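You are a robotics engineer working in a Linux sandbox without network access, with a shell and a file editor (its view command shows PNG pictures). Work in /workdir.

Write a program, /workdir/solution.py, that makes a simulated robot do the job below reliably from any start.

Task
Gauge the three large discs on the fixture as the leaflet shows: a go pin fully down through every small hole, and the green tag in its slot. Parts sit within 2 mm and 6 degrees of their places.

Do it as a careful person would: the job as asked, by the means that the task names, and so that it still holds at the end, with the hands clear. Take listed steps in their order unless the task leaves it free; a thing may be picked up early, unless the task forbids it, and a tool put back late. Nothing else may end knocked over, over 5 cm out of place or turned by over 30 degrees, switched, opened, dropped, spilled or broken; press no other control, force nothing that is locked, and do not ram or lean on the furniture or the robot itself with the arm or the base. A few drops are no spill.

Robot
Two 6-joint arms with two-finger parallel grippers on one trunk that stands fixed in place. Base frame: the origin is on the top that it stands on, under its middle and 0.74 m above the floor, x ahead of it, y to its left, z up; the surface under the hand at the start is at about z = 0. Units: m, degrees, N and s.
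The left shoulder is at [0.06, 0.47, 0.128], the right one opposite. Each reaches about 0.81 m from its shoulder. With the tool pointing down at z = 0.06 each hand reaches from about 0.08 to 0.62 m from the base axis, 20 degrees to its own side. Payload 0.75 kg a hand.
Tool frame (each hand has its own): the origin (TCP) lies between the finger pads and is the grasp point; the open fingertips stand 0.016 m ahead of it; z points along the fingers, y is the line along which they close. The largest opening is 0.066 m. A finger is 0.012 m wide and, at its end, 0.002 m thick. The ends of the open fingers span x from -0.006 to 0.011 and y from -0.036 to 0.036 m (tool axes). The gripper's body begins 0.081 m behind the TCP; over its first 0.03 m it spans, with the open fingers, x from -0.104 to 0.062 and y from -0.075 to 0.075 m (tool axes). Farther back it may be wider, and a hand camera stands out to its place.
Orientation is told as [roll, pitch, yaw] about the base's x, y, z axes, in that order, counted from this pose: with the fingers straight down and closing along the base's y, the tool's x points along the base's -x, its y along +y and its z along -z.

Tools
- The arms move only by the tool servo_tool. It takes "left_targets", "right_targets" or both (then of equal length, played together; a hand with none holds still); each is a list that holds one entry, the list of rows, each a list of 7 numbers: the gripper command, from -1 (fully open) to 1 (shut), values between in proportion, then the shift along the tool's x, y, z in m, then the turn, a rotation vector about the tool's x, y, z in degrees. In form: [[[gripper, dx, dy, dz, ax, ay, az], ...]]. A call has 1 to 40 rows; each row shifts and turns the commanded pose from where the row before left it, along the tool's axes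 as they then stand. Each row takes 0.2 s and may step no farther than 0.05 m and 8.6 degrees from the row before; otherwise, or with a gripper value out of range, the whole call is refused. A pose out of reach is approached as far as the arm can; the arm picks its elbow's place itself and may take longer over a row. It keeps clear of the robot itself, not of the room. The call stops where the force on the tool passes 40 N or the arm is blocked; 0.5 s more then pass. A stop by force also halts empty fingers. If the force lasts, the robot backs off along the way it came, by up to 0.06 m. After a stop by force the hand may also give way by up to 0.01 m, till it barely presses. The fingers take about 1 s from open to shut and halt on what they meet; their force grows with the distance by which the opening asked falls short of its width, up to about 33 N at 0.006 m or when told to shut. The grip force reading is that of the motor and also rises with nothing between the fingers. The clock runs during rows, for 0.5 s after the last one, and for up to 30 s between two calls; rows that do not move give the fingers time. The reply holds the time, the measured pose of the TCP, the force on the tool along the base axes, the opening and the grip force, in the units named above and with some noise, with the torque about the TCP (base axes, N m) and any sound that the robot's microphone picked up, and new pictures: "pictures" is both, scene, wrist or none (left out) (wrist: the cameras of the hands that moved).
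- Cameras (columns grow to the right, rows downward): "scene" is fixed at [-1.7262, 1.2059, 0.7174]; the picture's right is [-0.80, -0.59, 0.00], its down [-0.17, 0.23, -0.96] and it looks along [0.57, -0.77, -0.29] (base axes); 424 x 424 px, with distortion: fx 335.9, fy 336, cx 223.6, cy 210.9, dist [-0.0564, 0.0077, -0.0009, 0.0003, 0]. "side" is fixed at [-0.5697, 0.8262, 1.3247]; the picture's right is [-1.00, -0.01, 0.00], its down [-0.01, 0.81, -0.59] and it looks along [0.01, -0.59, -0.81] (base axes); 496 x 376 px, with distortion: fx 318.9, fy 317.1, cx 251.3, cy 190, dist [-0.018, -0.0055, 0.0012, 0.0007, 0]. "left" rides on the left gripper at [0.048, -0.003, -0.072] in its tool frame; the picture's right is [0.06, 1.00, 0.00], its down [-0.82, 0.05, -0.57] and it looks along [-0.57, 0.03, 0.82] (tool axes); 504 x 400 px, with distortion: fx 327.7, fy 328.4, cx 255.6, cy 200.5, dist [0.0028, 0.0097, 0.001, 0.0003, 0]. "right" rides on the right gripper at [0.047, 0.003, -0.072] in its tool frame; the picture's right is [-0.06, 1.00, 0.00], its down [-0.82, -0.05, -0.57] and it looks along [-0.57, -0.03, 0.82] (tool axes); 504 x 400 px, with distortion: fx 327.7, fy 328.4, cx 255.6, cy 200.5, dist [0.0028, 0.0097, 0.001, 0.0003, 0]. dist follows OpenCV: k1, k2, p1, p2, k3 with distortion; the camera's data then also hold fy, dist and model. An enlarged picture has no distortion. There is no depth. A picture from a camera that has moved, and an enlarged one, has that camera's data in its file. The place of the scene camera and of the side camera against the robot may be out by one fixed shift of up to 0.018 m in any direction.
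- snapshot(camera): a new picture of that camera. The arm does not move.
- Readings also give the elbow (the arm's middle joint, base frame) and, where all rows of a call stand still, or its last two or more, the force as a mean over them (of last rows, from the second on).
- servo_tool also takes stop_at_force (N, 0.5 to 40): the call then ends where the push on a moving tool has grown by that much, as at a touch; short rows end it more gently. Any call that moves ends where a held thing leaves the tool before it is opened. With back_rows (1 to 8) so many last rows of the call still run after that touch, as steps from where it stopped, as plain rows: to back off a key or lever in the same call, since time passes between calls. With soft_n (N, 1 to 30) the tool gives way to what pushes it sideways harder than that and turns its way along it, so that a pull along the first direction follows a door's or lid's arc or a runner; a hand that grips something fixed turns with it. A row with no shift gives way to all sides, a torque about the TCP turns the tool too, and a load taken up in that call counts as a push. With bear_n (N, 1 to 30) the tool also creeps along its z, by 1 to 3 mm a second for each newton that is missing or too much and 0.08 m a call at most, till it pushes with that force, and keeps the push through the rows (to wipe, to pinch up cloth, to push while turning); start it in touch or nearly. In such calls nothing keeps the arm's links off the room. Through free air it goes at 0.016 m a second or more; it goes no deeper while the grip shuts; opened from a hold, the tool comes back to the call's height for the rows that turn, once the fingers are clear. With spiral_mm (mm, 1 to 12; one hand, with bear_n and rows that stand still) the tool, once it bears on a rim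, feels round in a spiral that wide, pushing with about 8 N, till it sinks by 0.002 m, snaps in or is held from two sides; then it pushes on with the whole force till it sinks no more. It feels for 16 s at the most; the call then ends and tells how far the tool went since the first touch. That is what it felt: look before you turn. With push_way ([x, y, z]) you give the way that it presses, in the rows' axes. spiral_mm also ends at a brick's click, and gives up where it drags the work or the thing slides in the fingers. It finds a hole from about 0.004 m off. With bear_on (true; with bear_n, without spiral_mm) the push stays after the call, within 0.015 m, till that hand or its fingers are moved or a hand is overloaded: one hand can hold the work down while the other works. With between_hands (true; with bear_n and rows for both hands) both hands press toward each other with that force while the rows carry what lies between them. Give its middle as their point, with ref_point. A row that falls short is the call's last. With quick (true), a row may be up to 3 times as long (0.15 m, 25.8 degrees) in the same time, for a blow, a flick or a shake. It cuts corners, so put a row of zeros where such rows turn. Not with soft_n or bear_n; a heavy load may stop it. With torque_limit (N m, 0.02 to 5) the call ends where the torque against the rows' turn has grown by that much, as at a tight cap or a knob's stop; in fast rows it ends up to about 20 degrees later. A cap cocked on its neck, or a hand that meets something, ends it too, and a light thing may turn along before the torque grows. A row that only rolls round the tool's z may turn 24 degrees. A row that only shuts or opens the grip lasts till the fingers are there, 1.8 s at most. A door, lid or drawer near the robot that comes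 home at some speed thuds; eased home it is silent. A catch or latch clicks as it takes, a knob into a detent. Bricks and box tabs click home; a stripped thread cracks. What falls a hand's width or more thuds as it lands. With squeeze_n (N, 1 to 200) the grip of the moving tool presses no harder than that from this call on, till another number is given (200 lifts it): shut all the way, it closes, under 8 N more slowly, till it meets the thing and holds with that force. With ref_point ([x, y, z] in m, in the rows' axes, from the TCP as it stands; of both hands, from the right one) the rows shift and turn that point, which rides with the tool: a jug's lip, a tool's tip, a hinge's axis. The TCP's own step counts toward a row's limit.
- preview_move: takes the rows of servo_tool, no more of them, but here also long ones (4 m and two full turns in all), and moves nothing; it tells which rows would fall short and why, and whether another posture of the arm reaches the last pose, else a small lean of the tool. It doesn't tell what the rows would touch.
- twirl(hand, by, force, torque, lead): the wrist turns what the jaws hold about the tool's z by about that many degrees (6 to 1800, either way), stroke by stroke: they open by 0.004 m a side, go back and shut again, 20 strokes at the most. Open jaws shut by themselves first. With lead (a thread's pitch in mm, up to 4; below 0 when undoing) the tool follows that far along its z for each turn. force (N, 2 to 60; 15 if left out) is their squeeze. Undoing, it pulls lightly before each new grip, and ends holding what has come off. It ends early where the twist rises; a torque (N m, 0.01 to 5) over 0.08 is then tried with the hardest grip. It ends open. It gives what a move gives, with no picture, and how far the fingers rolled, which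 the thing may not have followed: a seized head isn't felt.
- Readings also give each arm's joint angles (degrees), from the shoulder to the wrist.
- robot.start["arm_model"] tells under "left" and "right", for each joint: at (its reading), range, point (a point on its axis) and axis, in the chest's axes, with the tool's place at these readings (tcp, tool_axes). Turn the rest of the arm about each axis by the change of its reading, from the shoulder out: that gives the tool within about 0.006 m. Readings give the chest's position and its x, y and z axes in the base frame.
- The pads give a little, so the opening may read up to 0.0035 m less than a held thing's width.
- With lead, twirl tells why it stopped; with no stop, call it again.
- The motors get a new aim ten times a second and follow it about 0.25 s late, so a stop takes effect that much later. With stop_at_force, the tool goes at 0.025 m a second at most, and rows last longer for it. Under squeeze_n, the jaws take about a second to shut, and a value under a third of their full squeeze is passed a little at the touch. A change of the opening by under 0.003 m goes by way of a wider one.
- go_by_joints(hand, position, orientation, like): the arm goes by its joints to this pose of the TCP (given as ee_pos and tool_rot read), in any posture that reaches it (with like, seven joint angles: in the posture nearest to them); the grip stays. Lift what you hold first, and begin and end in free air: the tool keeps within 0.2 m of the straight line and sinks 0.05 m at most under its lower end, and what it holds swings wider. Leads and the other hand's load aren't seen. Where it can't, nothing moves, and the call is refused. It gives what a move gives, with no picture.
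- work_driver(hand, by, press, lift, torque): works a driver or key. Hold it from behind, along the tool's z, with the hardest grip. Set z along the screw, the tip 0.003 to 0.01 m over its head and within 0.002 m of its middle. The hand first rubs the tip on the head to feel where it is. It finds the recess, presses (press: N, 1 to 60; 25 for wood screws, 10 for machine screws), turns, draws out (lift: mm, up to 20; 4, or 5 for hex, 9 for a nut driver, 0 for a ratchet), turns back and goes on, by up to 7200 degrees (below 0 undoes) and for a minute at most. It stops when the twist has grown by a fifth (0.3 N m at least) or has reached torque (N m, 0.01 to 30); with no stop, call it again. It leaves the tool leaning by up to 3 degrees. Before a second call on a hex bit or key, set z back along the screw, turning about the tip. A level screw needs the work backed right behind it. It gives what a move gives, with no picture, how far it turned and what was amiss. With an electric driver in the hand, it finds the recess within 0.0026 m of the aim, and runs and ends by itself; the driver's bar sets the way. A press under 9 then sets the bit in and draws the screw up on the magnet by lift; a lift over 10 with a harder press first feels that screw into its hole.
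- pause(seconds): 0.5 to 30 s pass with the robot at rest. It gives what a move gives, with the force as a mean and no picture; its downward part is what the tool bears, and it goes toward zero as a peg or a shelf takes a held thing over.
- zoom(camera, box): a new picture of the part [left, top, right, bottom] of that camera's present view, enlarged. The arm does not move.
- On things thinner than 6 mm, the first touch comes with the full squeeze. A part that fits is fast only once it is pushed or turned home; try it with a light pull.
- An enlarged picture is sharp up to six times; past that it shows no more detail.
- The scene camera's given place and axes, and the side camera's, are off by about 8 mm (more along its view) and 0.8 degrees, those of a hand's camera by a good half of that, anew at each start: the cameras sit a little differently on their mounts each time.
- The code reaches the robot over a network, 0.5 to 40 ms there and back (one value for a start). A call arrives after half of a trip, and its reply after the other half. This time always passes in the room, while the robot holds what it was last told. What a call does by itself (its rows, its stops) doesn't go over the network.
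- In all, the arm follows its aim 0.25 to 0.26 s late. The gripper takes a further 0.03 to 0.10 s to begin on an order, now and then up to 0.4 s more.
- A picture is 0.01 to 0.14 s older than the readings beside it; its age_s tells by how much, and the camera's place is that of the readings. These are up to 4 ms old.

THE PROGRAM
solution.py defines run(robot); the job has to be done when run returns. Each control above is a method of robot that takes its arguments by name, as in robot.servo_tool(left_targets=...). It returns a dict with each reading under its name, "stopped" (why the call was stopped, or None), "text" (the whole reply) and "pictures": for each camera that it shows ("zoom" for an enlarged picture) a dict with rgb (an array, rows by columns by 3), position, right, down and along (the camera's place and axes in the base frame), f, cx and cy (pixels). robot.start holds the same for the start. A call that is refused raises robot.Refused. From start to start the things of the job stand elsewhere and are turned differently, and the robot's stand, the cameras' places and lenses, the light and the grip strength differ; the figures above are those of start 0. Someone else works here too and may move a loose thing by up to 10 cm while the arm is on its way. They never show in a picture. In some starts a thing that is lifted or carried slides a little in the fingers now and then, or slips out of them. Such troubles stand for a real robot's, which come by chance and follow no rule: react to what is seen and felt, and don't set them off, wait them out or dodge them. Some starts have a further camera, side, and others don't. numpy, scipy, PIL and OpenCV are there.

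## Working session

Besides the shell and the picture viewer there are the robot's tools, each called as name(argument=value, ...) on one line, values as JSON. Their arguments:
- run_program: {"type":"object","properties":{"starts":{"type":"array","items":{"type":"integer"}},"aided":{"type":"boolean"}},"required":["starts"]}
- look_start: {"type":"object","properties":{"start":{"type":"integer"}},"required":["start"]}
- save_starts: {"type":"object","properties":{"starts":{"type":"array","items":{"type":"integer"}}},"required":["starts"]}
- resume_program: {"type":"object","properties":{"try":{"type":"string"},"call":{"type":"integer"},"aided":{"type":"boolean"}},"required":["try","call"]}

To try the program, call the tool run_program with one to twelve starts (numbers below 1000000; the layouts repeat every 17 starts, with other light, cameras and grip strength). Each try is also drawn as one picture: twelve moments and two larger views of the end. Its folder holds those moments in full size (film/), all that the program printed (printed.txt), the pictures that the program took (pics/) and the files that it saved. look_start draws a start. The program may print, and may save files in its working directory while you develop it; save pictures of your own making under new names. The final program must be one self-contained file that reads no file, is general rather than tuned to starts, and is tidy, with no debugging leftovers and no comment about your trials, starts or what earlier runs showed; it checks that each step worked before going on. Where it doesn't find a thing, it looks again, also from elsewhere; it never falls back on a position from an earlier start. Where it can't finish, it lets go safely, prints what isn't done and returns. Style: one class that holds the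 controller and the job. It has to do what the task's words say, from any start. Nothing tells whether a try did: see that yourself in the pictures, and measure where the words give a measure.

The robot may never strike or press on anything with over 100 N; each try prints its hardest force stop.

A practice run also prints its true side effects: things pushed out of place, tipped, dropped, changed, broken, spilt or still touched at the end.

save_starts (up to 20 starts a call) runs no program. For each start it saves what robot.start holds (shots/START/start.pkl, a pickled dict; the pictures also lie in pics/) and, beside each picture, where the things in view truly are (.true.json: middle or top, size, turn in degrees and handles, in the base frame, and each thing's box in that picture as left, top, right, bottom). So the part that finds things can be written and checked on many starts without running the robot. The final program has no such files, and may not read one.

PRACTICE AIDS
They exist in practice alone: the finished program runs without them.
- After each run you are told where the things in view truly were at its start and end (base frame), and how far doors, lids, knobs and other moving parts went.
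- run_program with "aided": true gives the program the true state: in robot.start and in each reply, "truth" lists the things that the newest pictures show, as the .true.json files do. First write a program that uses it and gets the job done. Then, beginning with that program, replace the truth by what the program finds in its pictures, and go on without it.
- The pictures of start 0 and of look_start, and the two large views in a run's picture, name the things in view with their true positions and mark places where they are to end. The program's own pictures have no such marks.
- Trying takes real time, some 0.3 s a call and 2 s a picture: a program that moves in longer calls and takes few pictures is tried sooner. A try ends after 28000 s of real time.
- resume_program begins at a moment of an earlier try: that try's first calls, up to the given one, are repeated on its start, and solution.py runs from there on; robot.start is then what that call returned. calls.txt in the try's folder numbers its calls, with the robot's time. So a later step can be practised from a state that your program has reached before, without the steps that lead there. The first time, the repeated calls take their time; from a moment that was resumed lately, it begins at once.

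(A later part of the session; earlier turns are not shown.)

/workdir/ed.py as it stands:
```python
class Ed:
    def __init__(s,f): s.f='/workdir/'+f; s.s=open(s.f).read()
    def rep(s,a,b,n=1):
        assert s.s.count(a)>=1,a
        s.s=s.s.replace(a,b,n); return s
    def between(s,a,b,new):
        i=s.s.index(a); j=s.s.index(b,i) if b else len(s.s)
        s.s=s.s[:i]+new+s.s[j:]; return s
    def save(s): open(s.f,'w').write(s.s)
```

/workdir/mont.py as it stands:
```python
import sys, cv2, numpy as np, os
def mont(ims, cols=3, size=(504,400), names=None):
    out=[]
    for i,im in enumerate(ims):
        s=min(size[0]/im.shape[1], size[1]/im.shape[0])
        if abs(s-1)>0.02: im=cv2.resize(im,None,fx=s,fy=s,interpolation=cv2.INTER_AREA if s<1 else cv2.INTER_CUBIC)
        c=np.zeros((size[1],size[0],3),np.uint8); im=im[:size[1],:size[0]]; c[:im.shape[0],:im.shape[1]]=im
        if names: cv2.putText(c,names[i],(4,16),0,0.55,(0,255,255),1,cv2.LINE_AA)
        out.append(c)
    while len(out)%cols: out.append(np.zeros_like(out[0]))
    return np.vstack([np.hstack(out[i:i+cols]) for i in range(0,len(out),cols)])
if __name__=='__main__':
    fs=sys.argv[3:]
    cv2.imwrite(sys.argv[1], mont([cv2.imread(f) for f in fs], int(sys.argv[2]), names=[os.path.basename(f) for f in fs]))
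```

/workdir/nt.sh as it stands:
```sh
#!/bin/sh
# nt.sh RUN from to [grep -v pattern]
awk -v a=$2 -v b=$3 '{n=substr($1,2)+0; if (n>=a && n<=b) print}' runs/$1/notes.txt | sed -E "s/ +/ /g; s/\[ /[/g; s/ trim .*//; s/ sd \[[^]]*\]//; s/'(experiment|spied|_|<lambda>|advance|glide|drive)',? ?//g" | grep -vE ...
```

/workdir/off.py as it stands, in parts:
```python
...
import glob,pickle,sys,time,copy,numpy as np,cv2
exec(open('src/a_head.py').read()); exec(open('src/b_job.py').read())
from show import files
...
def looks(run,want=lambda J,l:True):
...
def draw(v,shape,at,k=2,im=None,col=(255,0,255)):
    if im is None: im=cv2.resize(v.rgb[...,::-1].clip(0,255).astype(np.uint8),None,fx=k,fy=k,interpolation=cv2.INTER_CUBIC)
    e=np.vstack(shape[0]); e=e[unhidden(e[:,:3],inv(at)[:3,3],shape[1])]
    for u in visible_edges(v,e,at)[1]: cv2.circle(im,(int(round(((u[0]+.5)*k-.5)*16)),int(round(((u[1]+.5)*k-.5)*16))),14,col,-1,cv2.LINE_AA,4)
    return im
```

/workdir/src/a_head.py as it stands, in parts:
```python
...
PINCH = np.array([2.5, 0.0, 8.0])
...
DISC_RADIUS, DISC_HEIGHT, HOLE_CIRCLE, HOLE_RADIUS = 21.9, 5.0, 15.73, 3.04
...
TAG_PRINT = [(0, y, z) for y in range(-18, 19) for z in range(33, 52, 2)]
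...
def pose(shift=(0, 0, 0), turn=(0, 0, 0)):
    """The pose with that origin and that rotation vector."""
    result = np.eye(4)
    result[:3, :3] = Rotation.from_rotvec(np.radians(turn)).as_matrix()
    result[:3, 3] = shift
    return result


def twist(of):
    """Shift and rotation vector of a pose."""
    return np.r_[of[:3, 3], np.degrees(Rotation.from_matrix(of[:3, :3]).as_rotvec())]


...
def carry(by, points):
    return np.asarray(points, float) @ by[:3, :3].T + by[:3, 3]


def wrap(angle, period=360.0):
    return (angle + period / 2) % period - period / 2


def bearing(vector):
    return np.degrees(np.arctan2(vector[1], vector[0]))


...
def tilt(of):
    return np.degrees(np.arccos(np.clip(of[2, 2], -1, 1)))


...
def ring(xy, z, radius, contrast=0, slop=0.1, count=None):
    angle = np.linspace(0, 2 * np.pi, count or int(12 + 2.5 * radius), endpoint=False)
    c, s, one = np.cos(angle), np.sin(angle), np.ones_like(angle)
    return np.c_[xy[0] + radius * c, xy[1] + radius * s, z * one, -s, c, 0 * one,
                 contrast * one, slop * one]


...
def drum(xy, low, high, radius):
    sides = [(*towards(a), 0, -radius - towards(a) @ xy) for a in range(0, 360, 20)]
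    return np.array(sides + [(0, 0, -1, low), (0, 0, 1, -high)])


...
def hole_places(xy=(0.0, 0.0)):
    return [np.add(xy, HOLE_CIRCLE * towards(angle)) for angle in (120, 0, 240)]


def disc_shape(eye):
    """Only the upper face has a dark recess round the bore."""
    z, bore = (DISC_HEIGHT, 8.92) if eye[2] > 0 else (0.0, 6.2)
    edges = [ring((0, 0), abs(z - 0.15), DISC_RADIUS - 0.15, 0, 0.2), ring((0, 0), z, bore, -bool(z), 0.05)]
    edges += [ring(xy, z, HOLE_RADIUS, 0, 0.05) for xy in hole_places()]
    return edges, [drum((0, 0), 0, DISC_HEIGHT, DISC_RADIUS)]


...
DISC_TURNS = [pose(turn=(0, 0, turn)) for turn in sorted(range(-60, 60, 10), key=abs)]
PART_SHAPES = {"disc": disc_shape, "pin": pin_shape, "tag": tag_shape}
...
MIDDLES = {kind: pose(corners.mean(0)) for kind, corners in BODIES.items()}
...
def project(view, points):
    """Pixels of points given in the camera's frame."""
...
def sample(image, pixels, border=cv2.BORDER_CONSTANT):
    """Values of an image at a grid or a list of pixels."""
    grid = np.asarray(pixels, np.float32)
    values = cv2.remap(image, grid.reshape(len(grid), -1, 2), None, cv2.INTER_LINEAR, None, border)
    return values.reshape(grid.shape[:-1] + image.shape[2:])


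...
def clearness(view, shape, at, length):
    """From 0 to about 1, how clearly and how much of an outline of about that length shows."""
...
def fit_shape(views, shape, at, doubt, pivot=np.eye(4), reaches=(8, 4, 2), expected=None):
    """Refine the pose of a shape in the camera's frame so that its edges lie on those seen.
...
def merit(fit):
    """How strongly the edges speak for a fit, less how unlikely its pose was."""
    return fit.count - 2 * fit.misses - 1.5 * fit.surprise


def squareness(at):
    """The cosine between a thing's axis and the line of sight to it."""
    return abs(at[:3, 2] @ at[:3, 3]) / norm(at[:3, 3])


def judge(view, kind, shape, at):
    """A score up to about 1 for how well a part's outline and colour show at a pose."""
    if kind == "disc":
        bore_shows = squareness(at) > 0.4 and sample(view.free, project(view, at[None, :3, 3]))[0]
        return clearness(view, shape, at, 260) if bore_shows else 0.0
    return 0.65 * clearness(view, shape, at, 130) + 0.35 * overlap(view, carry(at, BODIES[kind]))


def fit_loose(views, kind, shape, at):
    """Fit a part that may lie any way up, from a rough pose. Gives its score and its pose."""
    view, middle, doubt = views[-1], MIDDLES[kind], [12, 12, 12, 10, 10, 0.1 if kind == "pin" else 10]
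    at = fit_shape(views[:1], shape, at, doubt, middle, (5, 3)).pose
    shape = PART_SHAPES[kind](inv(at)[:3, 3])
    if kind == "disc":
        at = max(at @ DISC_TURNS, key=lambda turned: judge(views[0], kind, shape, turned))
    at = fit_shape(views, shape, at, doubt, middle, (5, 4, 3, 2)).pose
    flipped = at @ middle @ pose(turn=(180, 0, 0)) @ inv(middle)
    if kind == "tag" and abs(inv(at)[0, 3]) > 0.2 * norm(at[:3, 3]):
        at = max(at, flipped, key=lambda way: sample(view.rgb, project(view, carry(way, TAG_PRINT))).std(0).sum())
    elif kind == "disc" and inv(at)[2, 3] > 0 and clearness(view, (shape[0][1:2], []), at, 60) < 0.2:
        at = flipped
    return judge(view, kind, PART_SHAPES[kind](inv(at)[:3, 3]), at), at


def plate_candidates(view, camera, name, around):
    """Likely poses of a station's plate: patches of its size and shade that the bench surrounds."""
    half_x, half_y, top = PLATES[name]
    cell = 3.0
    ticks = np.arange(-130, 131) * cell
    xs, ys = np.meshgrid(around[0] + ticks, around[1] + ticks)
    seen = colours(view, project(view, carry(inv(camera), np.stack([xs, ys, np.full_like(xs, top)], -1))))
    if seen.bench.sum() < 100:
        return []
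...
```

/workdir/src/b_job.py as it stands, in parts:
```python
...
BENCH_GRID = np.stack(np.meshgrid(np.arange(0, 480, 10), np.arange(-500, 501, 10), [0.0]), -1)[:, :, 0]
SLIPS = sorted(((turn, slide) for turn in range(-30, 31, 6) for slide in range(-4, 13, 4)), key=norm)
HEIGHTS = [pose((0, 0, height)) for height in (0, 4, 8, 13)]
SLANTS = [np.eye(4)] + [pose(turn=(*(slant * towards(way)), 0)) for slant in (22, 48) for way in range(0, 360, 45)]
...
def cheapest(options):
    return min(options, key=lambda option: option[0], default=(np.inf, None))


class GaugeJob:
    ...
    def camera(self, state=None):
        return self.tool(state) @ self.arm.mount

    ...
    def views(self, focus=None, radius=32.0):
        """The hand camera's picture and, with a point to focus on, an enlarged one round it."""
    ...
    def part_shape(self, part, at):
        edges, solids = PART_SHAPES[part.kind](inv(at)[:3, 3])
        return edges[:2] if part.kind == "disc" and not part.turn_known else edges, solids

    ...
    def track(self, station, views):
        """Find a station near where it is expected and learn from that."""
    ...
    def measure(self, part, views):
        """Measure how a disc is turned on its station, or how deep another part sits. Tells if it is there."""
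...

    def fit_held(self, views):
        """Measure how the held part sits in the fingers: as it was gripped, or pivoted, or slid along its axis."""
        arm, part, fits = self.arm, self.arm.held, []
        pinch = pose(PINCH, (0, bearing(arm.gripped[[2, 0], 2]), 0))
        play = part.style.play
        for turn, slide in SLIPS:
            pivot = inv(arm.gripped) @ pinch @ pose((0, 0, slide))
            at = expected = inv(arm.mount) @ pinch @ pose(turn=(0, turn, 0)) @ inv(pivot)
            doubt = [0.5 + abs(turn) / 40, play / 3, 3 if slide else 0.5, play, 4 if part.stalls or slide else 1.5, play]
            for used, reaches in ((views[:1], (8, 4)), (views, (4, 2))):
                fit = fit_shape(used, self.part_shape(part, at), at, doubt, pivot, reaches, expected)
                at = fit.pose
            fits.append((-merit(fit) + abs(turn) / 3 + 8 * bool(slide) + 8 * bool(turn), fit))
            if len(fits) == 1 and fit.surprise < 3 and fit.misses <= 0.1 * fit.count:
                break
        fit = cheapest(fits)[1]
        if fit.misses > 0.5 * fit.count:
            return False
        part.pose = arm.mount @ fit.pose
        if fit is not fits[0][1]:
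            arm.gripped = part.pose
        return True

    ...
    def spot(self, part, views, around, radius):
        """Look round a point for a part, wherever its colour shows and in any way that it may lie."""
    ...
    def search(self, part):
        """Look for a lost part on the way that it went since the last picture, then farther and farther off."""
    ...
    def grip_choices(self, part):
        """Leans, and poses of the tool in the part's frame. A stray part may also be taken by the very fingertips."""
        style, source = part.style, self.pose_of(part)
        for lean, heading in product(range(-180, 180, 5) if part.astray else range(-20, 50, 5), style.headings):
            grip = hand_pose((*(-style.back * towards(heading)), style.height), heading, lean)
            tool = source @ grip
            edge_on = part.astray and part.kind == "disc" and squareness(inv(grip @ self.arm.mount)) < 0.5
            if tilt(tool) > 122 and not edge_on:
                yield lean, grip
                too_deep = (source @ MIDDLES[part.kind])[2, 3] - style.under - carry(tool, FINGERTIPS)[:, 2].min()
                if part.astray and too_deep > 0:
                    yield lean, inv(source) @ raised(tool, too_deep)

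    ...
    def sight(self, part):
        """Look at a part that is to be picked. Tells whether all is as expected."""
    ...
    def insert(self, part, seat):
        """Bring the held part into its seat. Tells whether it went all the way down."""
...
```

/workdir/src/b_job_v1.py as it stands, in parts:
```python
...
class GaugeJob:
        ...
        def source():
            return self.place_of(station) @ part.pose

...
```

```bash
cd /workdir && for s in 113 115; do echo "### $s"; W=200 ./nt.sh 025_start$s 30 400 "see |settle True|MOUNT|FIND|PLAN right|SEARCH|from None" | awk '/===== disc 2/{exit} {print}' | grep -v "=====" | uniq | sed -E 's/ease .* (\([^)]*\) \([^)]*\))$/ease .. \1/' | cut -c1-130; done
```

```text
### 113
[31 p10] STOPPED ['work', 'put', 'put', 'insert', 'travel', 'move', ] DEV SLIP in row 5
[32 p10] ease (-0.0 0.0 -6.0 F-1) (0.6 0.5 7.9 F-7)
[34 p11] stray 5275 0.49 [165. 291.5 17.2] tilt 35 way 9
[37 p13] stray 315 0.41 [166.6 291.8 25.1] tilt 159 way -178
[39 p14] stray 5357 0.44 [168. 293.7 24.4] tilt 30 way -5
[42 p16] stray 315 0.55 [166.3 292.3 21.5] tilt 146 way -169
[42 p16] PLAN left disc cost 9.68 lean -90.0 heading 24.46 q [99. 13. 138. -41. 77. 147.] strain 0.04 gap 4.62
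[45 p18] stray 1 0.0 [166.3 292.3 21.5] tilt 34 way 11 moved [-0. -0. 0. 180. -0. 0.]
[47 p19] stray 4502 0.56 [168.3 291.7 16.4] tilt 34 way 11
[50 p21] stray 315 0.55 [166.2 292.4 22. ] tilt 145 way -170
[50 p21] PLAN left disc cost 10.11 lean 105.0 heading -155.74 q [93. 4. 140. -35. 69. -44.] strain 0.02 gap 4.83
[53 p23] stray 1 0.56 [166.7 292.9 23.7] tilt 145 way -170 moved [-0.1 -0.6 -1.7 0.6 -0.1 -0.5]
[58 p25] stray 1 0.49 [166.7 292.8 24.8] tilt 144 way -169 moved [-0.6 -0.4 -0.9 -0.2 -0.7 -0.3]
[63 p25] ease .. (0.3 -0.2 4.2 F4) (0.1 -0.1 0.2 F4)
[64 p25] fingers 0 42.8 23.5
[66 p27] stray 1 0.46 [166.9 293.5 25.1] tilt 144 way -169 moved [0.5 -0.4 -0.5 -0.3 -0. 2.2]
[68 p27] ease .. (0.9 0.6 -4.4 F-7) (-0.2 0.5 1.9 F-7)
[68 p27] LAY disc 1 lean 103.35
[69 p27] STOPPED ['work', 'put', 'put', 'lay_down', 'travel', 'move', ] stopped in row 7 (left hand): the held thing left the tool
[69 p27] LAY done False [5. 1. 11.] tilt 77 way 180
[71 p28] stray 4721 0.51 [153. 111. 38.1] tilt 161 way -143
[74 p30] stray 315 0.37 [153. 100.2 20.8] tilt 179 way -9
[76 p31] stray 4628 0.48 [164.4 296.1 25.8] tilt 40 way 22
[79 p33] stray 315 0.37 [165.2 296. 25.6] tilt 137 way 31
[81 p34] stray 5134 0.5 [161.8 296.8 24.9] tilt 39 way 22
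[84 p36] stray 315 0.38 [163.5 297. 25.5] tilt 43 way -149
[86 p37] stray 3296 0.37 [212.3 364.1 28.2] tilt 26 way -112
[88 p38] stray 4376 0.34 [337.8 280. 30.3] tilt 73 way 90
[90 p39] stray 6298 0.48 [163.5 296. 25.5] tilt 38 way 25
[93 p41] stray 315 0.54 [163.2 295.9 23.6] tilt 142 way -156
[93 p41] PLAN left disc cost 9.33 lean -85.0 heading 25.27 q [102. 13. 141. -43. 75. 158.] strain 0.28 gap 1.99
[96 p43] stray 1 0.0 [162.3 296.7 27. ] tilt 31 way 22 moved [-2.2 -1.5 -2.4 178.8 -2.8 -11. ]
[98 p44] stray 3706 0.55 [164.4 296.2 18.3] tilt 37 way 23
[101 p46] stray 315 0.39 [162.2 294.9 27.9] tilt 147 way -157
[103 p47] stray 4886 0.53 [150.7 107.8 42.6] tilt 100 way -88
[106 p49] stray 315 0.38 [153.1 99.7 21. ] tilt 178 way 60
[108 p50] stray 5185 0.49 [161.8 296.1 28.1] tilt 38 way 30
[111 p52] stray 315 0.54 [163. 296.4 23.1] tilt 142 way -156
[111 p52] PLAN left disc cost 9.75 lean 100.0 heading -146.62 q [92. 6. 137. -32. 72. -38.] strain 0.02 gap 7.25
[114 p54] stray 1 0.5 [163.6 296.7 23.9] tilt 143 way -156 moved [0.1 -0.1 -1.1 0. 0.2 -0.1]
[119 p56] stray 1 0.5 [163.4 296.7 25.1] tilt 142 way -156 moved [-0.8 -0.3 -0.7 0.1 -0.7 -0.4]
[123 p56] ease .. (-0.1 -0.1 5.1 F4) (-0.0 -0.9 0.7 F4)
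[124 p56] fingers 0 42.8 23.9
[126 p58] stray 1 0.46 [163.4 297.6 23.9] tilt 143 way -157 moved [1.2 -0.5 0.7 0.4 1.3 -0.7]
[128 p58] ease .. (0.3 1.3 -6.1 F-7) (0.3 0.2 0.6 F-7)
[128 p58] LAY disc 1 lean 100.16
[132 p58] STOPPED ['work', 'put', 'put', 'lay_down', 'ease', ] stopped in row 2 (left hand): the held thing left the tool; the com
[132 p58] ease .. (-4.1 0.1 6.2 F4) (-1.1 -0.1 1.2 F0)
[133 p58] fingers 66.0 65.6 0.0
[137 p58] ease .. (2.5 0.6 -6.2 F-5) (2.2 0.7 1.8 F-5)
[137 p58] LAY done True [359. 376. 15.] tilt 40 way -103
[139 p59] stray 1533 0.86 [351.4 351.8 3.1] tilt 0 way 32
[142 p61] stray 166 0.79 [351.4 352.8 3.1] tilt 0 way 166
[142 p61] PLAN left disc cost 3.44 lean -20.0 heading 60.0 q [9. 11. 123. 23. 55. 55.] strain 0.0 gap 0.34
[145 p63] stray 1 0.84 [351.8 352.5 3. ] tilt 0 way 96 moved [0.4 -0.3 -0. -0.2 0.4 -0.1]
[148 p65] stray 1 0.84 [351.8 352.7 3.2] tilt 0 way 4 moved [0. 0.3 0.2 0.2 0.2 0. ]
[153 p65] ease .. (0.5 0.4 2.7 F9) (0.8 0.3 2.5 F13)
[154 p65] fingers 0 42.8 23.9
[156 p67] stray 1 0.8 [353.2 352.1 3. ] tilt 0 way -8 moved [1.3 -0.6 -0.2 0. 0. 0.5]
[159 p67] ease .. (-0.3 -1.4 -3.7 F-7) (-0.4 -0.9 1.7 F-7)
[162 p69] held disc 1 null 270 17 0.16 best 270 17 0.16 moved [0.1 0.1 -0.2 0.2 -0. -0.3] foot [-0.4 0.1 16.8] w 42.8
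[167 p71] held disc 1 null 271 16 0.23 best 271 16 0.23 moved [0. 0.1 -0.1 0.6 0.2 -0. ] foot [-0.4 0. 16.9] w 42.8
[174 p71] ease .. (-0.0 0.1 2.6 F4) (-0.1 0.3 0.6 F8)
[175 p71] fingers 56.0 55.6 0.0
[177 p71] ease .. (-0.3 0.2 -3.8 F-7) (-0.2 0.1 1.1 F-6)
[180 p73] measure disc 1 True 280 [0.89 0.78 0.67 0.67] 0.89 [-0. 0. 0.2 -0.3 -0.2 -120.4]
### 115
[30 p10] ease .. (-0.2 0.9 -2.5 F-8) (0.6 0.4 2.1 F-7)
[32 p10] STOPPED ['work', 'put', 'put', 'insert', 'travel', 'move', ] DEV SLIP in row 6
[33 p10] ease (0.0 -0.0 -6.0 F-0) (2.1 1.8 3.8 F-5)
[35 p11] stray 3784 0.78 [267.1 222.9 10.3] tilt 0 way 125
[38 p13] stray 237 0.8 [266.7 222.3 10.1] tilt 175 way -23
[38 p13] PLAN left disc cost 12.96 lean -160.0 heading 2.09 q [63. 2. 135. -37. 37. 95.] strain 0.02 gap -0.54
[41 p15] stray 1 0.0 [266.7 222.3 10.1] tilt 175 way -23 moved [-0. 0. -0. 0. -0. -0.]
[43 p16] stray 4359 0.74 [266.9 222. 11.1] tilt 1 way 4
[46 p18] stray 255 0.81 [266.8 220.9 9.8] tilt 177 way -17
[46 p18] PLAN left disc cost 13.34 lean -160.0 heading -177.99 q [43. 13. 116. 14. 63. -143.] strain 0.02 gap 0.18
[49 p20] stray 1 0.76 [267.3 221.3 11.7] tilt 179 way -167 moved [0.6 0.1 -1.9 3.3 -2.5 -0.1]
[54 p22] stray 1 0.71 [267.5 221.5 11.8] tilt 179 way -166 moved [0.3 -0. -0.1 -0.1 0.1 0.2]
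[59 p22] ease .. (0.3 0.1 3.4 F6) (0.6 -0.1 2.9 F17)
[60 p22] fingers 0 42.8 32.6
[62 p24] stray 1 0.67 [267.7 215.3 11.9] tilt 178 way -179 moved [-4.1 4.8 -0.1 0.6 -0.4 -0.8]
[65 p24] ease .. (1.6 1.6 -3.4 F-7) (1.9 0.7 0.9 F-7)
[65 p24] LAY disc 1 lean -160.72
[71 p24] ease .. (-0.4 0.8 3.7 F3) (-0.1 0.5 -0.4 F4)
[72 p24] fingers 66.0 66.0 0.0
[76 p24] ease .. (0.8 -1.0 -3.3 F-6) (-0.1 -1.0 1.4 F-6)
[76 p24] LAY done True [348. 326. 21.] tilt 116 way -121
[78 p25] stray 3998 0.83 [336.7 310.5 2.5] tilt 1 way -51
[81 p27] stray 159 0.83 [336.9 309.9 2.9] tilt 178 way -108
[81 p27] PLAN left disc cost 12.19 lean 145.0 heading 63.43 q [8. 16. 123. 41. 61. 45.] strain 0.0 gap 0.22
[84 p29] stray 1 0.83 [337.8 309.9 3.3] tilt 178 way 126 moved [0.7 0.6 -0.4 3. 2. -0.1]
[87 p31] stray 1 0.85 [338.2 310.2 3.4] tilt 179 way 59 moved [0.4 0.1 -0.1 -1.7 1.2 -0. ]
[93 p31] ease .. (0.1 0.3 4.7 F4) (0.6 0.4 3.3 F13)
[94 p31] fingers 0 42.8 32.4
[96 p33] stray 1 0.78 [339.3 309.4 3.4] tilt 179 way 122 moved [0.3 1.3 -0.1 0.5 -1.2 -0.3]
[99 p33] ease .. (0.9 -1.0 -2.2 F-7) (0.1 -0.6 1.3 F-8)
[99 p33] LAY disc 1 lean 145.26
[105 p33] ease .. (-0.4 0.6 2.1 F3) (-0.3 0.6 -1.5 F3)
[106 p33] fingers 66.0 65.6 0.1
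[110 p33] ease .. (1.0 -1.9 -5.0 F-7) (0.3 -0.9 -0.4 F-8)
[110 p33] LAY done True [330. 425. 42.] tilt 69 way 89
[112 p34] stray 2237 0.89 [341.7 406.9 7.9] tilt 0 way -100
[115 p36] stray 210 0.88 [339.8 407.6 6.5] tilt 1 way -147
[115 p36] PLAN left disc cost 0.61 lean 0.0 heading -6.63 q [13. 2. 132. -1. 46. 7.] strain 0.01 gap 3.59
[118 p38] stray 1 0.83 [339.2 406.1 6. ] tilt 1 way -170 moved [0.9 -1.3 -0.5 -0.5 -0.3 0.2]
[122 p40] stray 1 0.83 [339.2 405.5 5.7] tilt 1 way -165 moved [0.5 -0.4 -0.3 -0.1 0.1 -0. ]
[127 p40] ease .. (0.3 -0.7 3.6 F4) (0.1 -0.6 1.8 F17)
[128 p40] fingers 0 42.8 33.1
[130 p42] stray 1 0.78 [339.3 405.8 5.1] tilt 1 way 152 moved [-0.2 0.3 -0.5 -0.1 -0.7 -0. ]
[133 p42] ease .. (1.1 0.3 -2.4 F-7) (1.0 0.3 0.7 F-7)
[134 p42] STOPPED ['work', 'put', 'put', 'insert', 'travel', 'move', ] stopped in row 10 (left hand): the held thing left the tool
[135 p42] ease (0.0 -0.0 -6.0 F-0) (-1.5 0.5 0.2 F-6)
[137 p43] stray 3316 0.35 [426. 148.4 8. ] tilt 152 way -167
[139 p44] stray 5161 0.87 [289.9 243.3 2.2] tilt 1 way 117
[142 p46] stray 140 0.88 [291.7 243.6 2.4] tilt 3 way -114
[142 p46] PLAN left disc cost 2.85 lean 5.0 heading 1.24 q [48. 7. 125. -9. 46. 56.] strain 0.0 gap -1.71
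[145 p48] stray 1 0.83 [289.8 243.4 1.8] tilt 1 way 13 moved [-1.7 0.8 -0.5 -1.4 3.5 0.2]
[149 p50] stray 1 0.81 [291. 243.4 1.9] tilt 1 way 11 moved [1. -0.6 0.2 -0.1 -0.4 -0. ]
[155 p50] ease .. (-0.9 -0.8 2.5 F6) (-0.5 -1.4 2.4 F17)
[156 p50] fingers 0 42.8 33.4
[158 p52] stray 1 0.75 [291.6 241.9 2.6] tilt 0 way 27 moved [-0.3 -1.6 0.7 -0.2 -0.1 -0.5]
[161 p52] ease .. (1.2 0.7 -2.3 F-8) (1.5 0.6 0.5 F-7)
[164 p54] held disc 1 null 267 16 0.27 best 267 16 0.27 moved [0.1 0.2 -0.2 -0.1 -0.2 -0.3] foot [2.6 0.1 16.6] w 42.8
[169 p56] held disc 1 null 268 16 0.37 best 268 16 0.37 moved [0.1 0.2 -0.2 -0. -0.3 -0.3] foot [2.6 0.1 16.5] w 42.8
[176 p56] ease .. (-0.3 0.1 1.3 F3) (-0.2 -0.3 0.8 F6)
[177 p56] fingers 56.0 56.0 0.0
[179 p56] ease .. (-0.5 0.4 -2.8 F-6) (-0.2 0.4 1.8 F-5)
[182 p58] measure disc 1 True 291 [0.93 0.93 0.92 0.69] 0.93 [-0.1 0.1 0.3 -0.1 -0.3 -0.3]
```

```bash
cd /workdir && cat > t22.py <<'EOF'
"""t22.py VARIANT RUN:ids : spot offline with variants"""
import off
from off import *
from mont import mont
var=sys.argv[1]
if var=='rim':
    old=off.disc_shape
    def ds(eye):
        e,s=old(eye); z=0.15 if eye[2]>0 else DISC_HEIGHT-0.15
        r=ring((0,0),z,DISC_RADIUS,0,0.2); out=r[:,:2]/DISC_RADIUS; sight=eye-r[:,:3]
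        return e+[r[(out*sight[:,:2]).sum(1)>0.25*norm(sight,axis=1)]],s
    PART_SHAPES['disc']=ds
ims=[];names=[]
for arg in sys.argv[2:]:
    run,ids=arg.split(':'); ids=[int(x) for x in ids.split(',')]
    for J,V,l in looks(run,lambda J,l:l['ids'][-1] in ids):
        part=next(p for p in J.parts if p.home is None); t=time.time()
        cam=J.camera(); xy=carry(cam,(0,-33,220))
        s,at=J.spot(part,V,xy,16)
        print(run,l['ids'],round(s,2),(at@MIDDLES[part.kind])[:3,3].round(1),round(tilt(at)),round(bearing(at[:,2])),round(time.time()-t,1),flush=True)
        seen=inv(J.camera())@at; ims.append(draw(V[-1],PART_SHAPES[part.kind](inv(seen)[:3,3]),seen,1)); names.append(f"{run[-3:]} {l['ids'][-1]} {s:.2f}")
cv2.imwrite(f'my/{var}.png',mont(ims,3,(504,400),names))
EOF
for v in base rim; do OMP_NUM_THREADS=1 python3 t22.py $v 025_start113:13,16,33,36,41,46 > /tmp/$v.txt & done; wait; cat /tmp/base.txt /tmp/rim.txt
```

```text
025_start113 [12, 13] 0.55 [166.7 291.8  22.4] 145 -170 4.0
025_start113 [15, 16] 0.55 [166.3 292.3  21.6] 146 -169 3.9
025_start113 [32, 33] 0.37 [165.2 296.   25.7] 137 31 3.6
025_start113 [35, 36] 0.53 [162.9 296.6  23.6] 142 -156 3.5
025_start113 [40, 41] 0.38 [162.  295.1  27.6] 147 -156 3.6
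025_start113 [45, 46] 0.38 [164.  296.2  25. ] 42 -147 3.5
025_start113 [12, 13] 0.61 [166.7 291.7  22.8] 145 -170 5.1
025_start113 [15, 16] 0.63 [166.3 292.3  21.7] 145 -169 4.3
025_start113 [32, 33] 0.61 [164.6 295.5  23.8] 142 -157 3.6
025_start113 [35, 36] 0.61 [162.9 296.5  24.1] 142 -156 3.6
025_start113 [40, 41] 0.62 [163.2 296.   23.8] 143 -157 3.6
025_start113 [45, 46] 0.38 [164.  296.2  24.7] 138 32 3.6
```

View /workdir/my/base.png

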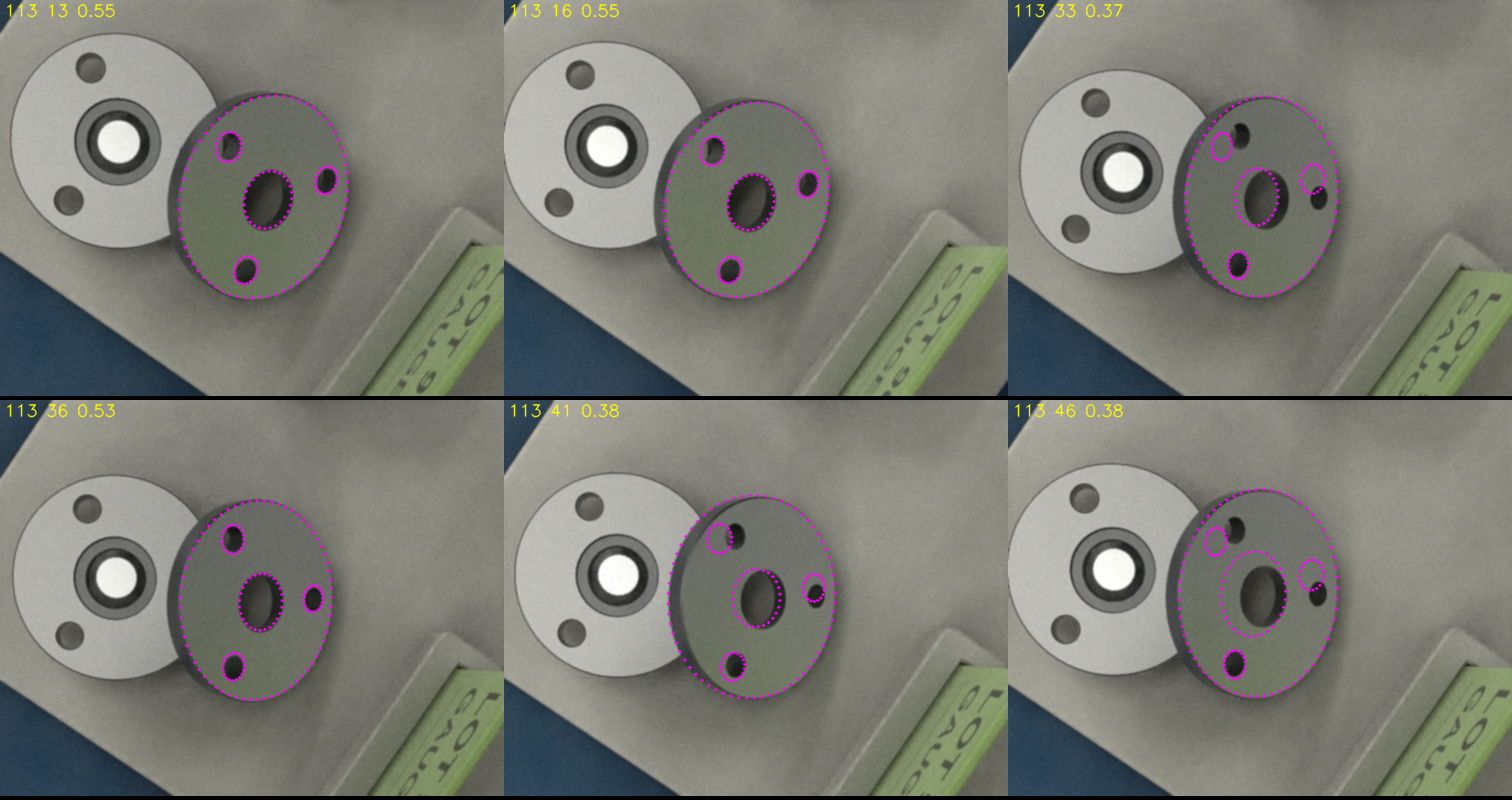

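```bash
cd /workdir && cat > t23.py <<'EOF'
"""held discs and measured discs offline: figures"""
from off import *
import off
H=[];M=[]
allf=[]
old=off.fit_shape
def fs(*a,**k):
    r=old(*a,**k); allf.append(r); return r
off.fit_shape=fs
for d in sorted(glob.glob('runs/021_start*')):
    N=open(d+'/notes.txt').read().splitlines()
    held={int(l.split()[1][1:-1]) for l in N if 'held disc' in l}
    meas={int(l.split()[1][1:-1]):' '.join(l.split()[3:5]) for l in N if 'measure disc' in l}
    for J,V,l in looks(d,lambda J,l:l['ids'][-1] in held or l['ids'][-1] in meas):
        i=l['ids'][-1]
        if i in held:
            allf.clear(); p=J.arm.held; ok=J.fit_held(V); f=allf[1]; H.append((f.misses/max(f.count,1),len(allf)>2,*twist(p.pose)[:3]))
        else:
            p=next(p for p in J.parts if p.name==meas[i]); J.track(p.home,V); allf.clear(); J.measure(p,V); f=max(allf,key=lambda f:f.share)
            M.append((p.home is J.fixture,f.share,f.share-np.median([x.share for x in allf]),p.pose[2,3],wrap(bearing(p.pose[:,0]),120)))
H=np.array(H);M=np.array(M)
print('held miss',np.percentile(H[:,0],[10,50,90]),'full searches',H[:,1].mean(),'foot',H[:,2:].mean(0),H[:,2:].std(0))
for k in (0,1):
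    m=M[M[:,0]==k]; print('measure',k,'share',np.percentile(m[:,1],[0,10,50]),'margin',np.percentile(m[:,2],[0,10,50]),'z',m[:,3].mean().round(2),m[:,3].std().round(2),'turn',m[:,4].std().round(2))
EOF
OMP_NUM_THREADS=1 python3 t23.py
cat > /tmp/e.py <<'EOF'
import sys; sys.path.insert(0,'/workdir')
from ed import Ed
a=Ed('src/a_head.py')
a.between('def disc_shape','def pin_shape','''def disc_shape(eye):
    """Rim, bore and small holes. Only the upper face has a dark recess round the bore."""
    z, bore = (DISC_HEIGHT, 8.92) if eye[2] > 0 else (0.0, 6.2)
    near, far = (ring((0, 0), abs(face - 0.15), DISC_RADIUS - 0.15, 0, 0.2) for face in (z, DISC_HEIGHT - z))
    sight = eye - far[:, :3]
    far = far[(far[:, :2] * sight[:, :2]).sum(1) > 0.3 * DISC_RADIUS * norm(sight, axis=1)]
    edges = [np.vstack([near, far]), ring((0, 0), z, bore, -bool(z), 0.05)]
    edges += [ring(xy, z, HOLE_RADIUS, 0, 0.05) for xy in hole_places()]
    return edges, [drum((0, 0), 0, DISC_HEIGHT, DISC_RADIUS)]


''').save()
EOF
python3 /tmp/e.py; OMP_NUM_THREADS=1 python3 t23.py
```

```text
held miss [0.03 0.06 0.1 ] full searches 0.2 foot [ 2.82  0.01 11.09] [1.05 0.05 0.66]
measure 0 share [0.9  0.93 0.98] margin [0.26 0.3  0.31] z 23.26 0.21 turn 33.46
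measure 1 share [0.87 0.88 0.93] margin [0.19 0.22 0.26] z 32.42 0.18 turn 0.16
held miss [0.02 0.06 0.1 ] full searches 0.18571428571428572 foot [ 2.84  0.01 11.06] [1.05 0.05 0.66]
measure 0 share [0.9  0.91 0.97] margin [0.26 0.29 0.31] z 23.27 0.22 turn 33.46
measure 1 share [0.84 0.86 0.91] margin [0.19 0.22 0.25] z 32.43 0.18 turn 0.16
```

```bash
cd /workdir && cat > /tmp/e.py <<'EOF'
import sys; sys.path.insert(0,'/workdir')
from ed import Ed
a=Ed('src/a_head.py')
a.between('def fit_loose','def plate_candidates','''def fit_loose(views, kind, shape, at):
    """Fit a part that may lie any way up, from a rough pose. Gives its score and its pose."""
    view, middle, doubt = views[-1], MIDDLES[kind], [12, 12, 12, 10, 10, 0.1 if kind == "pin" else 10]
    at = fit_shape(views[:1], shape, at, doubt, middle, (5, 3)).pose
    edges, solids = PART_SHAPES[kind](inv(at)[:3, 3])
    if kind == "disc":
        recess = [edges.pop(1)], []
        at = max(at @ DISC_TURNS, key=lambda turned: judge(views[0], kind, (edges, solids), turned))
    at = fit_shape(views, (edges, solids), at, doubt, middle, (5, 4, 3, 2)).pose
    flipped = at @ middle @ pose(turn=(180, 0, 0)) @ inv(middle)
    if kind == "tag" and abs(inv(at)[0, 3]) > 0.2 * norm(at[:3, 3]):
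        at = max(at, flipped, key=lambda way: sample(view.rgb, project(view, carry(way, TAG_PRINT))).std(0).sum())
    elif kind == "disc" and inv(at)[2, 3] > 0 and clearness(view, recess, at, 60) < 0.2:
        at = flipped
    return judge(view, kind, PART_SHAPES[kind](inv(at)[:3, 3]), at), at


''').save()
b=Ed('src/b_job.py')
b.rep('''            edge_on = part.astray and part.kind == "disc" and squareness(inv(grip @ self.arm.mount)) < 0.5
            if tilt(tool) > 122 and not edge_on:
''','''            eye = (grip @ self.arm.mount)[:3, 3]
            blind = part.astray and part.kind == "disc" and np.sign(source[2, 2]) * eye[2] < 0.5 * norm(eye)
            if tilt(tool) > 122 and not blind:
''')
b.between('    def fit_held','        fit = cheapest(fits)[1]\n        if fit.misses > 0.5','''    def fit_slip(self, views, turn, slide, aside):
        """The cost and the fit of the held part, supposing that it has pivoted and slid by about that much."""
        arm, part, play = self.arm, self.arm.held, self.arm.held.style.play
        pinch = pose(PINCH, (0, bearing(arm.gripped[[2, 0], 2]), 0))
        pivot = inv(arm.gripped) @ pinch @ pose((aside, 0, slide))
        at = expected = inv(arm.mount) @ pinch @ pose(turn=(0, turn, 0)) @ inv(pivot)
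        doubt = [2 if aside else 0.5 + abs(turn) / 40, play / 3, 3 if slide or aside else 0.5,
                 play, 4 if part.stalls or slide or aside else 1.5, play]
        for used, reaches in ((views[:1], (8, 4)), (views, (4, 2))):
            fit = fit_shape(used, self.part_shape(part, at), at, doubt, pivot, reaches, expected)
            at = fit.pose
        return -merit(fit) + abs(turn) / 3 + 8 * np.count_nonzero([turn, slide, aside, aside]), fit

    def fit_held(self, views):
        """Measure how the held part sits in the fingers. The worse it fits as it was gripped, the more is tried."""
        arm, part, fits = self.arm, self.arm.held, []
        for slips, surprise, misses in ((SLIPS[:1], 3, 0.1), (SLIPS[1:], 10, 0.25), (SIDE_SLIPS, 0, 0)):
            fits += [self.fit_slip(views, *slip) for slip in slips]
            fit = cheapest(fits)[1]
            if fit.surprise < surprise and fit.misses <= misses * fit.count:
                break
''')
b.rep('''        fit = cheapest(fits)[1]
        if fit.misses > 0.5''','''        if fit.misses > 0.5''')
b.rep('''SLIPS = sorted(((turn, slide) for turn in range(-30, 31, 6) for slide in range(-4, 13, 4)), key=norm)
''','''# How a held part may have moved in the fingers: pivoted, slid along its axis, slid aside.
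SLIPS = sorted(product(range(-30, 31, 6), range(-4, 13, 4), [0]), key=norm)
SIDE_SLIPS = list(product(range(-20, 21, 10), range(-4, 13, 4), (-8, -4, 4, 8)))
''')
b.save()
a=Ed('src/a_head.py')
a.between('def squareness','def judge','').rep('''        bore_shows = squareness(at) > 0.4 and sample(view.free, project(view, at[None, :3, 3]))[0]
        return clearness(view, shape, at, 260) if bore_shows else 0.0
''','''        facing = abs(at[:3, 2] @ at[:3, 3]) > 0.4 * norm(at[:3, 3])
        return clearness(view, shape, at, 260) * facing * sample(view.free, project(view, at[None, :3, 3]))[0]
''').save()
EOF
python3 /tmp/e.py; sed -n '/def fit_slip/,/finding a lost/p' src/b_job.py; OMP_NUM_THREADS=1 python3 t22.py base 025_start113:13,16,33,36,41,46,30,49 024_start113:22 024_start111:33 024_start125:36 024_start119:13 024_start115:13
cat > t24.py <<'EOF'
"""all held looks of runs: what changes"""
from off import *
import off,re
allf=[]
old=off.fit_shape
def fs(*a,**k):
    r=old(*a,**k); allf.append(r); return r
off.fit_shape=fs
cnt={}
for d in sorted(sum((glob.glob('runs/'+a+'*') for a in sys.argv[1:]),[])):
    N=open(d+'/notes.txt').read().splitlines()
    held={int(l.split()[1][1:-1]):l for l in N if ' held ' in l and ' 55 null' in l}
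    for J,V,l in looks(d,lambda J,l:l['ids'][-1] in held):
        i=l['ids'][-1]; allf.clear(); p=J.arm.held; g=J.arm.gripped; t=time.time(); ok=J.fit_held(V); n=len(allf)//2; cnt[p.kind,n]=cnt.get((p.kind,n),0)+1
        was=np.array(re.search(r'foot \[([^]]*)\]',held[i]).group(1).split(),float)
        if norm(was-p.pose[:3,3])>0.3 or not ok:
            f=next((f for f in allf if np.allclose(J.arm.mount@f.pose,p.pose)),allf[1])
            print(d[5:],i,p.kind,ok,n,f.count,f.misses,round(f.surprise,1),'moved',twist(pose(-PINCH)@p.pose@inv(g)@pose(PINCH)).round(1),'foot change',(p.pose[:3,3]-was).round(1),round(time.time()-t,1),flush=True)
print(cnt)
EOF
(OMP_NUM_THREADS=1 python3 t24.py 021 > /tmp/a.txt & OMP_NUM_THREADS=1 python3 t24.py 025_start116 025_start118 024_start123 020 > /tmp/b.txt; wait; cat /tmp/a.txt; cat /tmp/b.txt | awk 'NR<8 || !/start118/')
```

```text
    def fit_slip(self, views, turn, slide, aside):
        """The cost and the fit of the held part, supposing that it has pivoted and slid by about that much."""
        arm, part, play = self.arm, self.arm.held, self.arm.held.style.play
        pinch = pose(PINCH, (0, bearing(arm.gripped[[2, 0], 2]), 0))
        pivot = inv(arm.gripped) @ pinch @ pose((aside, 0, slide))
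        at = expected = inv(arm.mount) @ pinch @ pose(turn=(0, turn, 0)) @ inv(pivot)
        doubt = [2 if aside else 0.5 + abs(turn) / 40, play / 3, 3 if slide or aside else 0.5,
                 play, 4 if part.stalls or slide or aside else 1.5, play]
        for used, reaches in ((views[:1], (8, 4)), (views, (4, 2))):
            fit = fit_shape(used, self.part_shape(part, at), at, doubt, pivot, reaches, expected)
            at = fit.pose
        return -merit(fit) + abs(turn) / 3 + 8 * np.count_nonzero([turn, slide, aside, aside]), fit

    def fit_held(self, views):
        """Measure how the held part sits in the fingers. The worse it fits as it was gripped, the more is tried."""
        arm, part, fits = self.arm, self.arm.held, []
        for slips, surprise, misses in ((SLIPS[:1], 3, 0.1), (SLIPS[1:], 10, 0.25), (SIDE_SLIPS, 0, 0)):
            fits += [self.fit_slip(views, *slip) for slip in slips]
            fit = cheapest(fits)[1]
            if fit.surprise < surprise and fit.misses <= misses * fit.count:
                break
        if fit.misses > 0.5 * fit.count:
            return False
        part.pose = arm.mount @ fit.pose
        if fit is not fits[0][1]:
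            arm.gripped = part.pose
        return True

    # ------------------------------------------------------------ finding a lost part
025_start113 [12, 13] 0.52 [167.2 292.1  22.7] 149 -176 3.3
025_start113 [15, 16] 0.6 [166.3 292.3  22. ] 145 -169 3.6
025_start113 [29, 30] 0.39 [153.  100.2  21.3] 178 75 3.6
025_start113 [32, 33] 0.59 [164.4 295.5  26.4] 141 -155 3.4
025_start113 [35, 36] 0.58 [162.8 296.5  24. ] 142 -156 3.4
025_start113 [40, 41] 0.59 [163.1 295.8  24.1] 142 -156 3.4
025_start113 [45, 46] 0.51 [163.8 296.4  23.2] 146 -163 3.4
025_start113 [48, 49] 0.38 [153.1  99.7  21. ] 178 62 3.4
024_start113 [21, 22] 0.59 [168.3 295.8  22.1] 148 -159 3.3
024_start111 [32, 33] 0.65 [251.9 262.3  26.6] 45 -46 3.8
024_start125 [35, 36] 0.63 [ 70.4 226.5  24.7] 36 -2 3.9
024_start119 [12, 13] 0.75 [234.5 241.1  10.8] 174 14 4.7
024_start115 [12, 13] 0.77 [269.5 223.7   9.7] 153 -172 4.3
021_start21 21 pin True 155 107 18 1.8 moved [-1.4 -0.1  3.4 -0.   3.8  0.1] foot change [-0.4 -0.1  2.4] 2.3
{('pin', 55): 92, ('pin', 155): 5, ('tag', 55): 19, ('disc', 55): 10, ('disc', 155): 3, ('disc', 1): 1, ('tag', 155): 2}
024_start123 12 disc False 155 17 85 3.4 moved [ 0.  0. -0.  0. -0.  0.] foot change [ 0.  0. -0.] 1.6
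025_start116 25 disc True 155 271 6 3.3 moved [ 6.5  0.1  1.6  0.1 -0.3 -2.6] foot change [6.5 0.1 1.6] 2.0
025_start116 27 disc True 155 270 7 3.3 moved [ 6.5  0.1  1.6  0.1 -0.4 -2.6] foot change [6.5 0.1 1.6] 2.1
025_start116 29 disc True 155 268 9 3.3 moved [ 6.5  0.1  1.6  0.  -0.4 -2.6] foot change [ 0.4  0.  -0.6] 2.1
025_start118 47 disc True 155 262 9 0.6 moved [ 4.8  0.   2.1  0.2  1.  -0.6] foot change [4.6 0.  2.3] 2.1
025_start118 49 disc True 155 263 8 0.6 moved [ 4.8  0.   2.1  0.2  0.8 -0.7] foot change [4.6 0.  2.3] 2.3
025_start118 51 disc True 155 262 9 0.6 moved [ 4.8  0.   2.1  0.2  0.8 -0.6] foot change [4.6 0.  2.3] 2.1
{('disc', 155): 34, ('pin', 55): 25, ('disc', 55): 4, ('pin', 155): 2}
```

```bash
cd /workdir && grep -A9 "p21\].*held" runs/021_start21/notes.txt | sed -E 's/ +/ /g' | cut -c1-330; echo; grep -B3 -A8 "p12\].*held" runs/024_start123/notes.txt | sed -E 's/ +/ /g' | cut -c1-200; python3 show.py 021_start21 2 1.5 21 23
```

```text
[66 p21] held pin 55 null 97 26 1.55 best 97 26 1.55 moved [-0.1 0. 0.1 -0.1 1.7 0.1] foot [26. 0.1 33.1] w 10.6
[66 p21] see right fixture 340 0.9 innov [-1.7 0.9 -0.9 -0.3 -0.1 -0.1] at [306.3 41.5 0.1]
[69 p21] settle True 2 from [3.1 0.7 6.1] to [1.2 0.5 0.7] [ 0.3 -0.2 -0.1] trim [ 0.2 0.02 0.59 0.06 -0.3 0.03]
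[71 p23] held pin 55 null 101 22 0.25 best 101 22 0.25 moved [ 0.1 -0. -0.1 -0. 0. 0. ] foot [25.5 -0. 33.6] w 10.6
[71 p23] see right fixture 225 0.89 innov [-0.3 -0.5 0.2 0.1 -0.1 -0.1] at [306. 41.5 0.2]
[74 p23] settle True 3 from [1.9 1.4 0.7] to [-0.1 0.3 1.2] [ 0.1 0.1 -0.1] trim [ 0.13 0.14 0.58 0.37 -0.18 -0.39]
[82 p23] ease (-0.1 0.2 23.7 F2) (-0.5 -0.8 20.4 F3) (-0.4 -0.8 17.6 F5) (-0.6 -1.1 13.5 F2) (0.0 -0.2 11.4 F3) (-0.1 0.1 6.7 F4) (0.0 0.2 5.0 F4) (-0.0 0.1 2.4 F3) (-0.0 0.1 0.3 F6)
[83 p23] fingers 20.0 20.5 0.0
[86 p23] ease (-0.0 -0.0 -26.0 F3) (0.0 0.2 -14.7 F-6) (0.4 0.9 -4.9 F-6) (0.1 0.7 1.2 F-7)
[88 p24] see right fixture 205 0.81 innov [-0.3 0.2 -0. -0.1 -0. 0.5] at [305.9 41.5 0.2]

[29 p10] ease (-0.0 -0.0 -13.0 F6) (-1.0 0.8 -5.9 F-8) (-0.7 1.0 1.3 F-8)
[29 p10] ===== disc 1 from left t 45.8
[31 p10] STOPPED ['experiment', 'work', 'spied', '_', '<lambda>', 'advance', 'put', 'put', 'insert', 'travel', 'move', 'glide', 'drive'] DEV SLIP in row 5
[33 p12] held disc FAILED 55 null 17 83 3.41 best 17 83 3.41 moved [ 0. 0. -0. 0. -0. 0.] foot [ 2.8 0. 11.7] w 0.0
[34 p12] ease (-0.0 0.0 -6.0 F1) (-0.8 0.4 8.1 F-6)
[34 p12] ===== disc 1 from None t 51.3
[34 p12] SEARCH disc 1
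[36 p13] see left fixture 785 0.96 innov [-0.1 -0.1 -1.2 0. 0.3 -0. ] at [319. 46.7 0.8]
[36 p13] see left stand 182 0.82 innov [-1.5 -0.9 0.8 -0.1 0.1 -0.2] at [220.8 306.1 -3.3]
[36 p13] stray 6195 0.74 [282.4 248.5 15.9] tilt 28 way -4
[39 p15] see left fixture 430 0.98 innov [ 0.5 0.3 -1.5 -0. 0.2 -0. ] at [318.8 47.1 0.9]
[39 p15] see left stand 357 0.86 innov [-0.5 -0.1 1.2 0.1 -0. 0.1] at [221. 306.1 -3.4]
```

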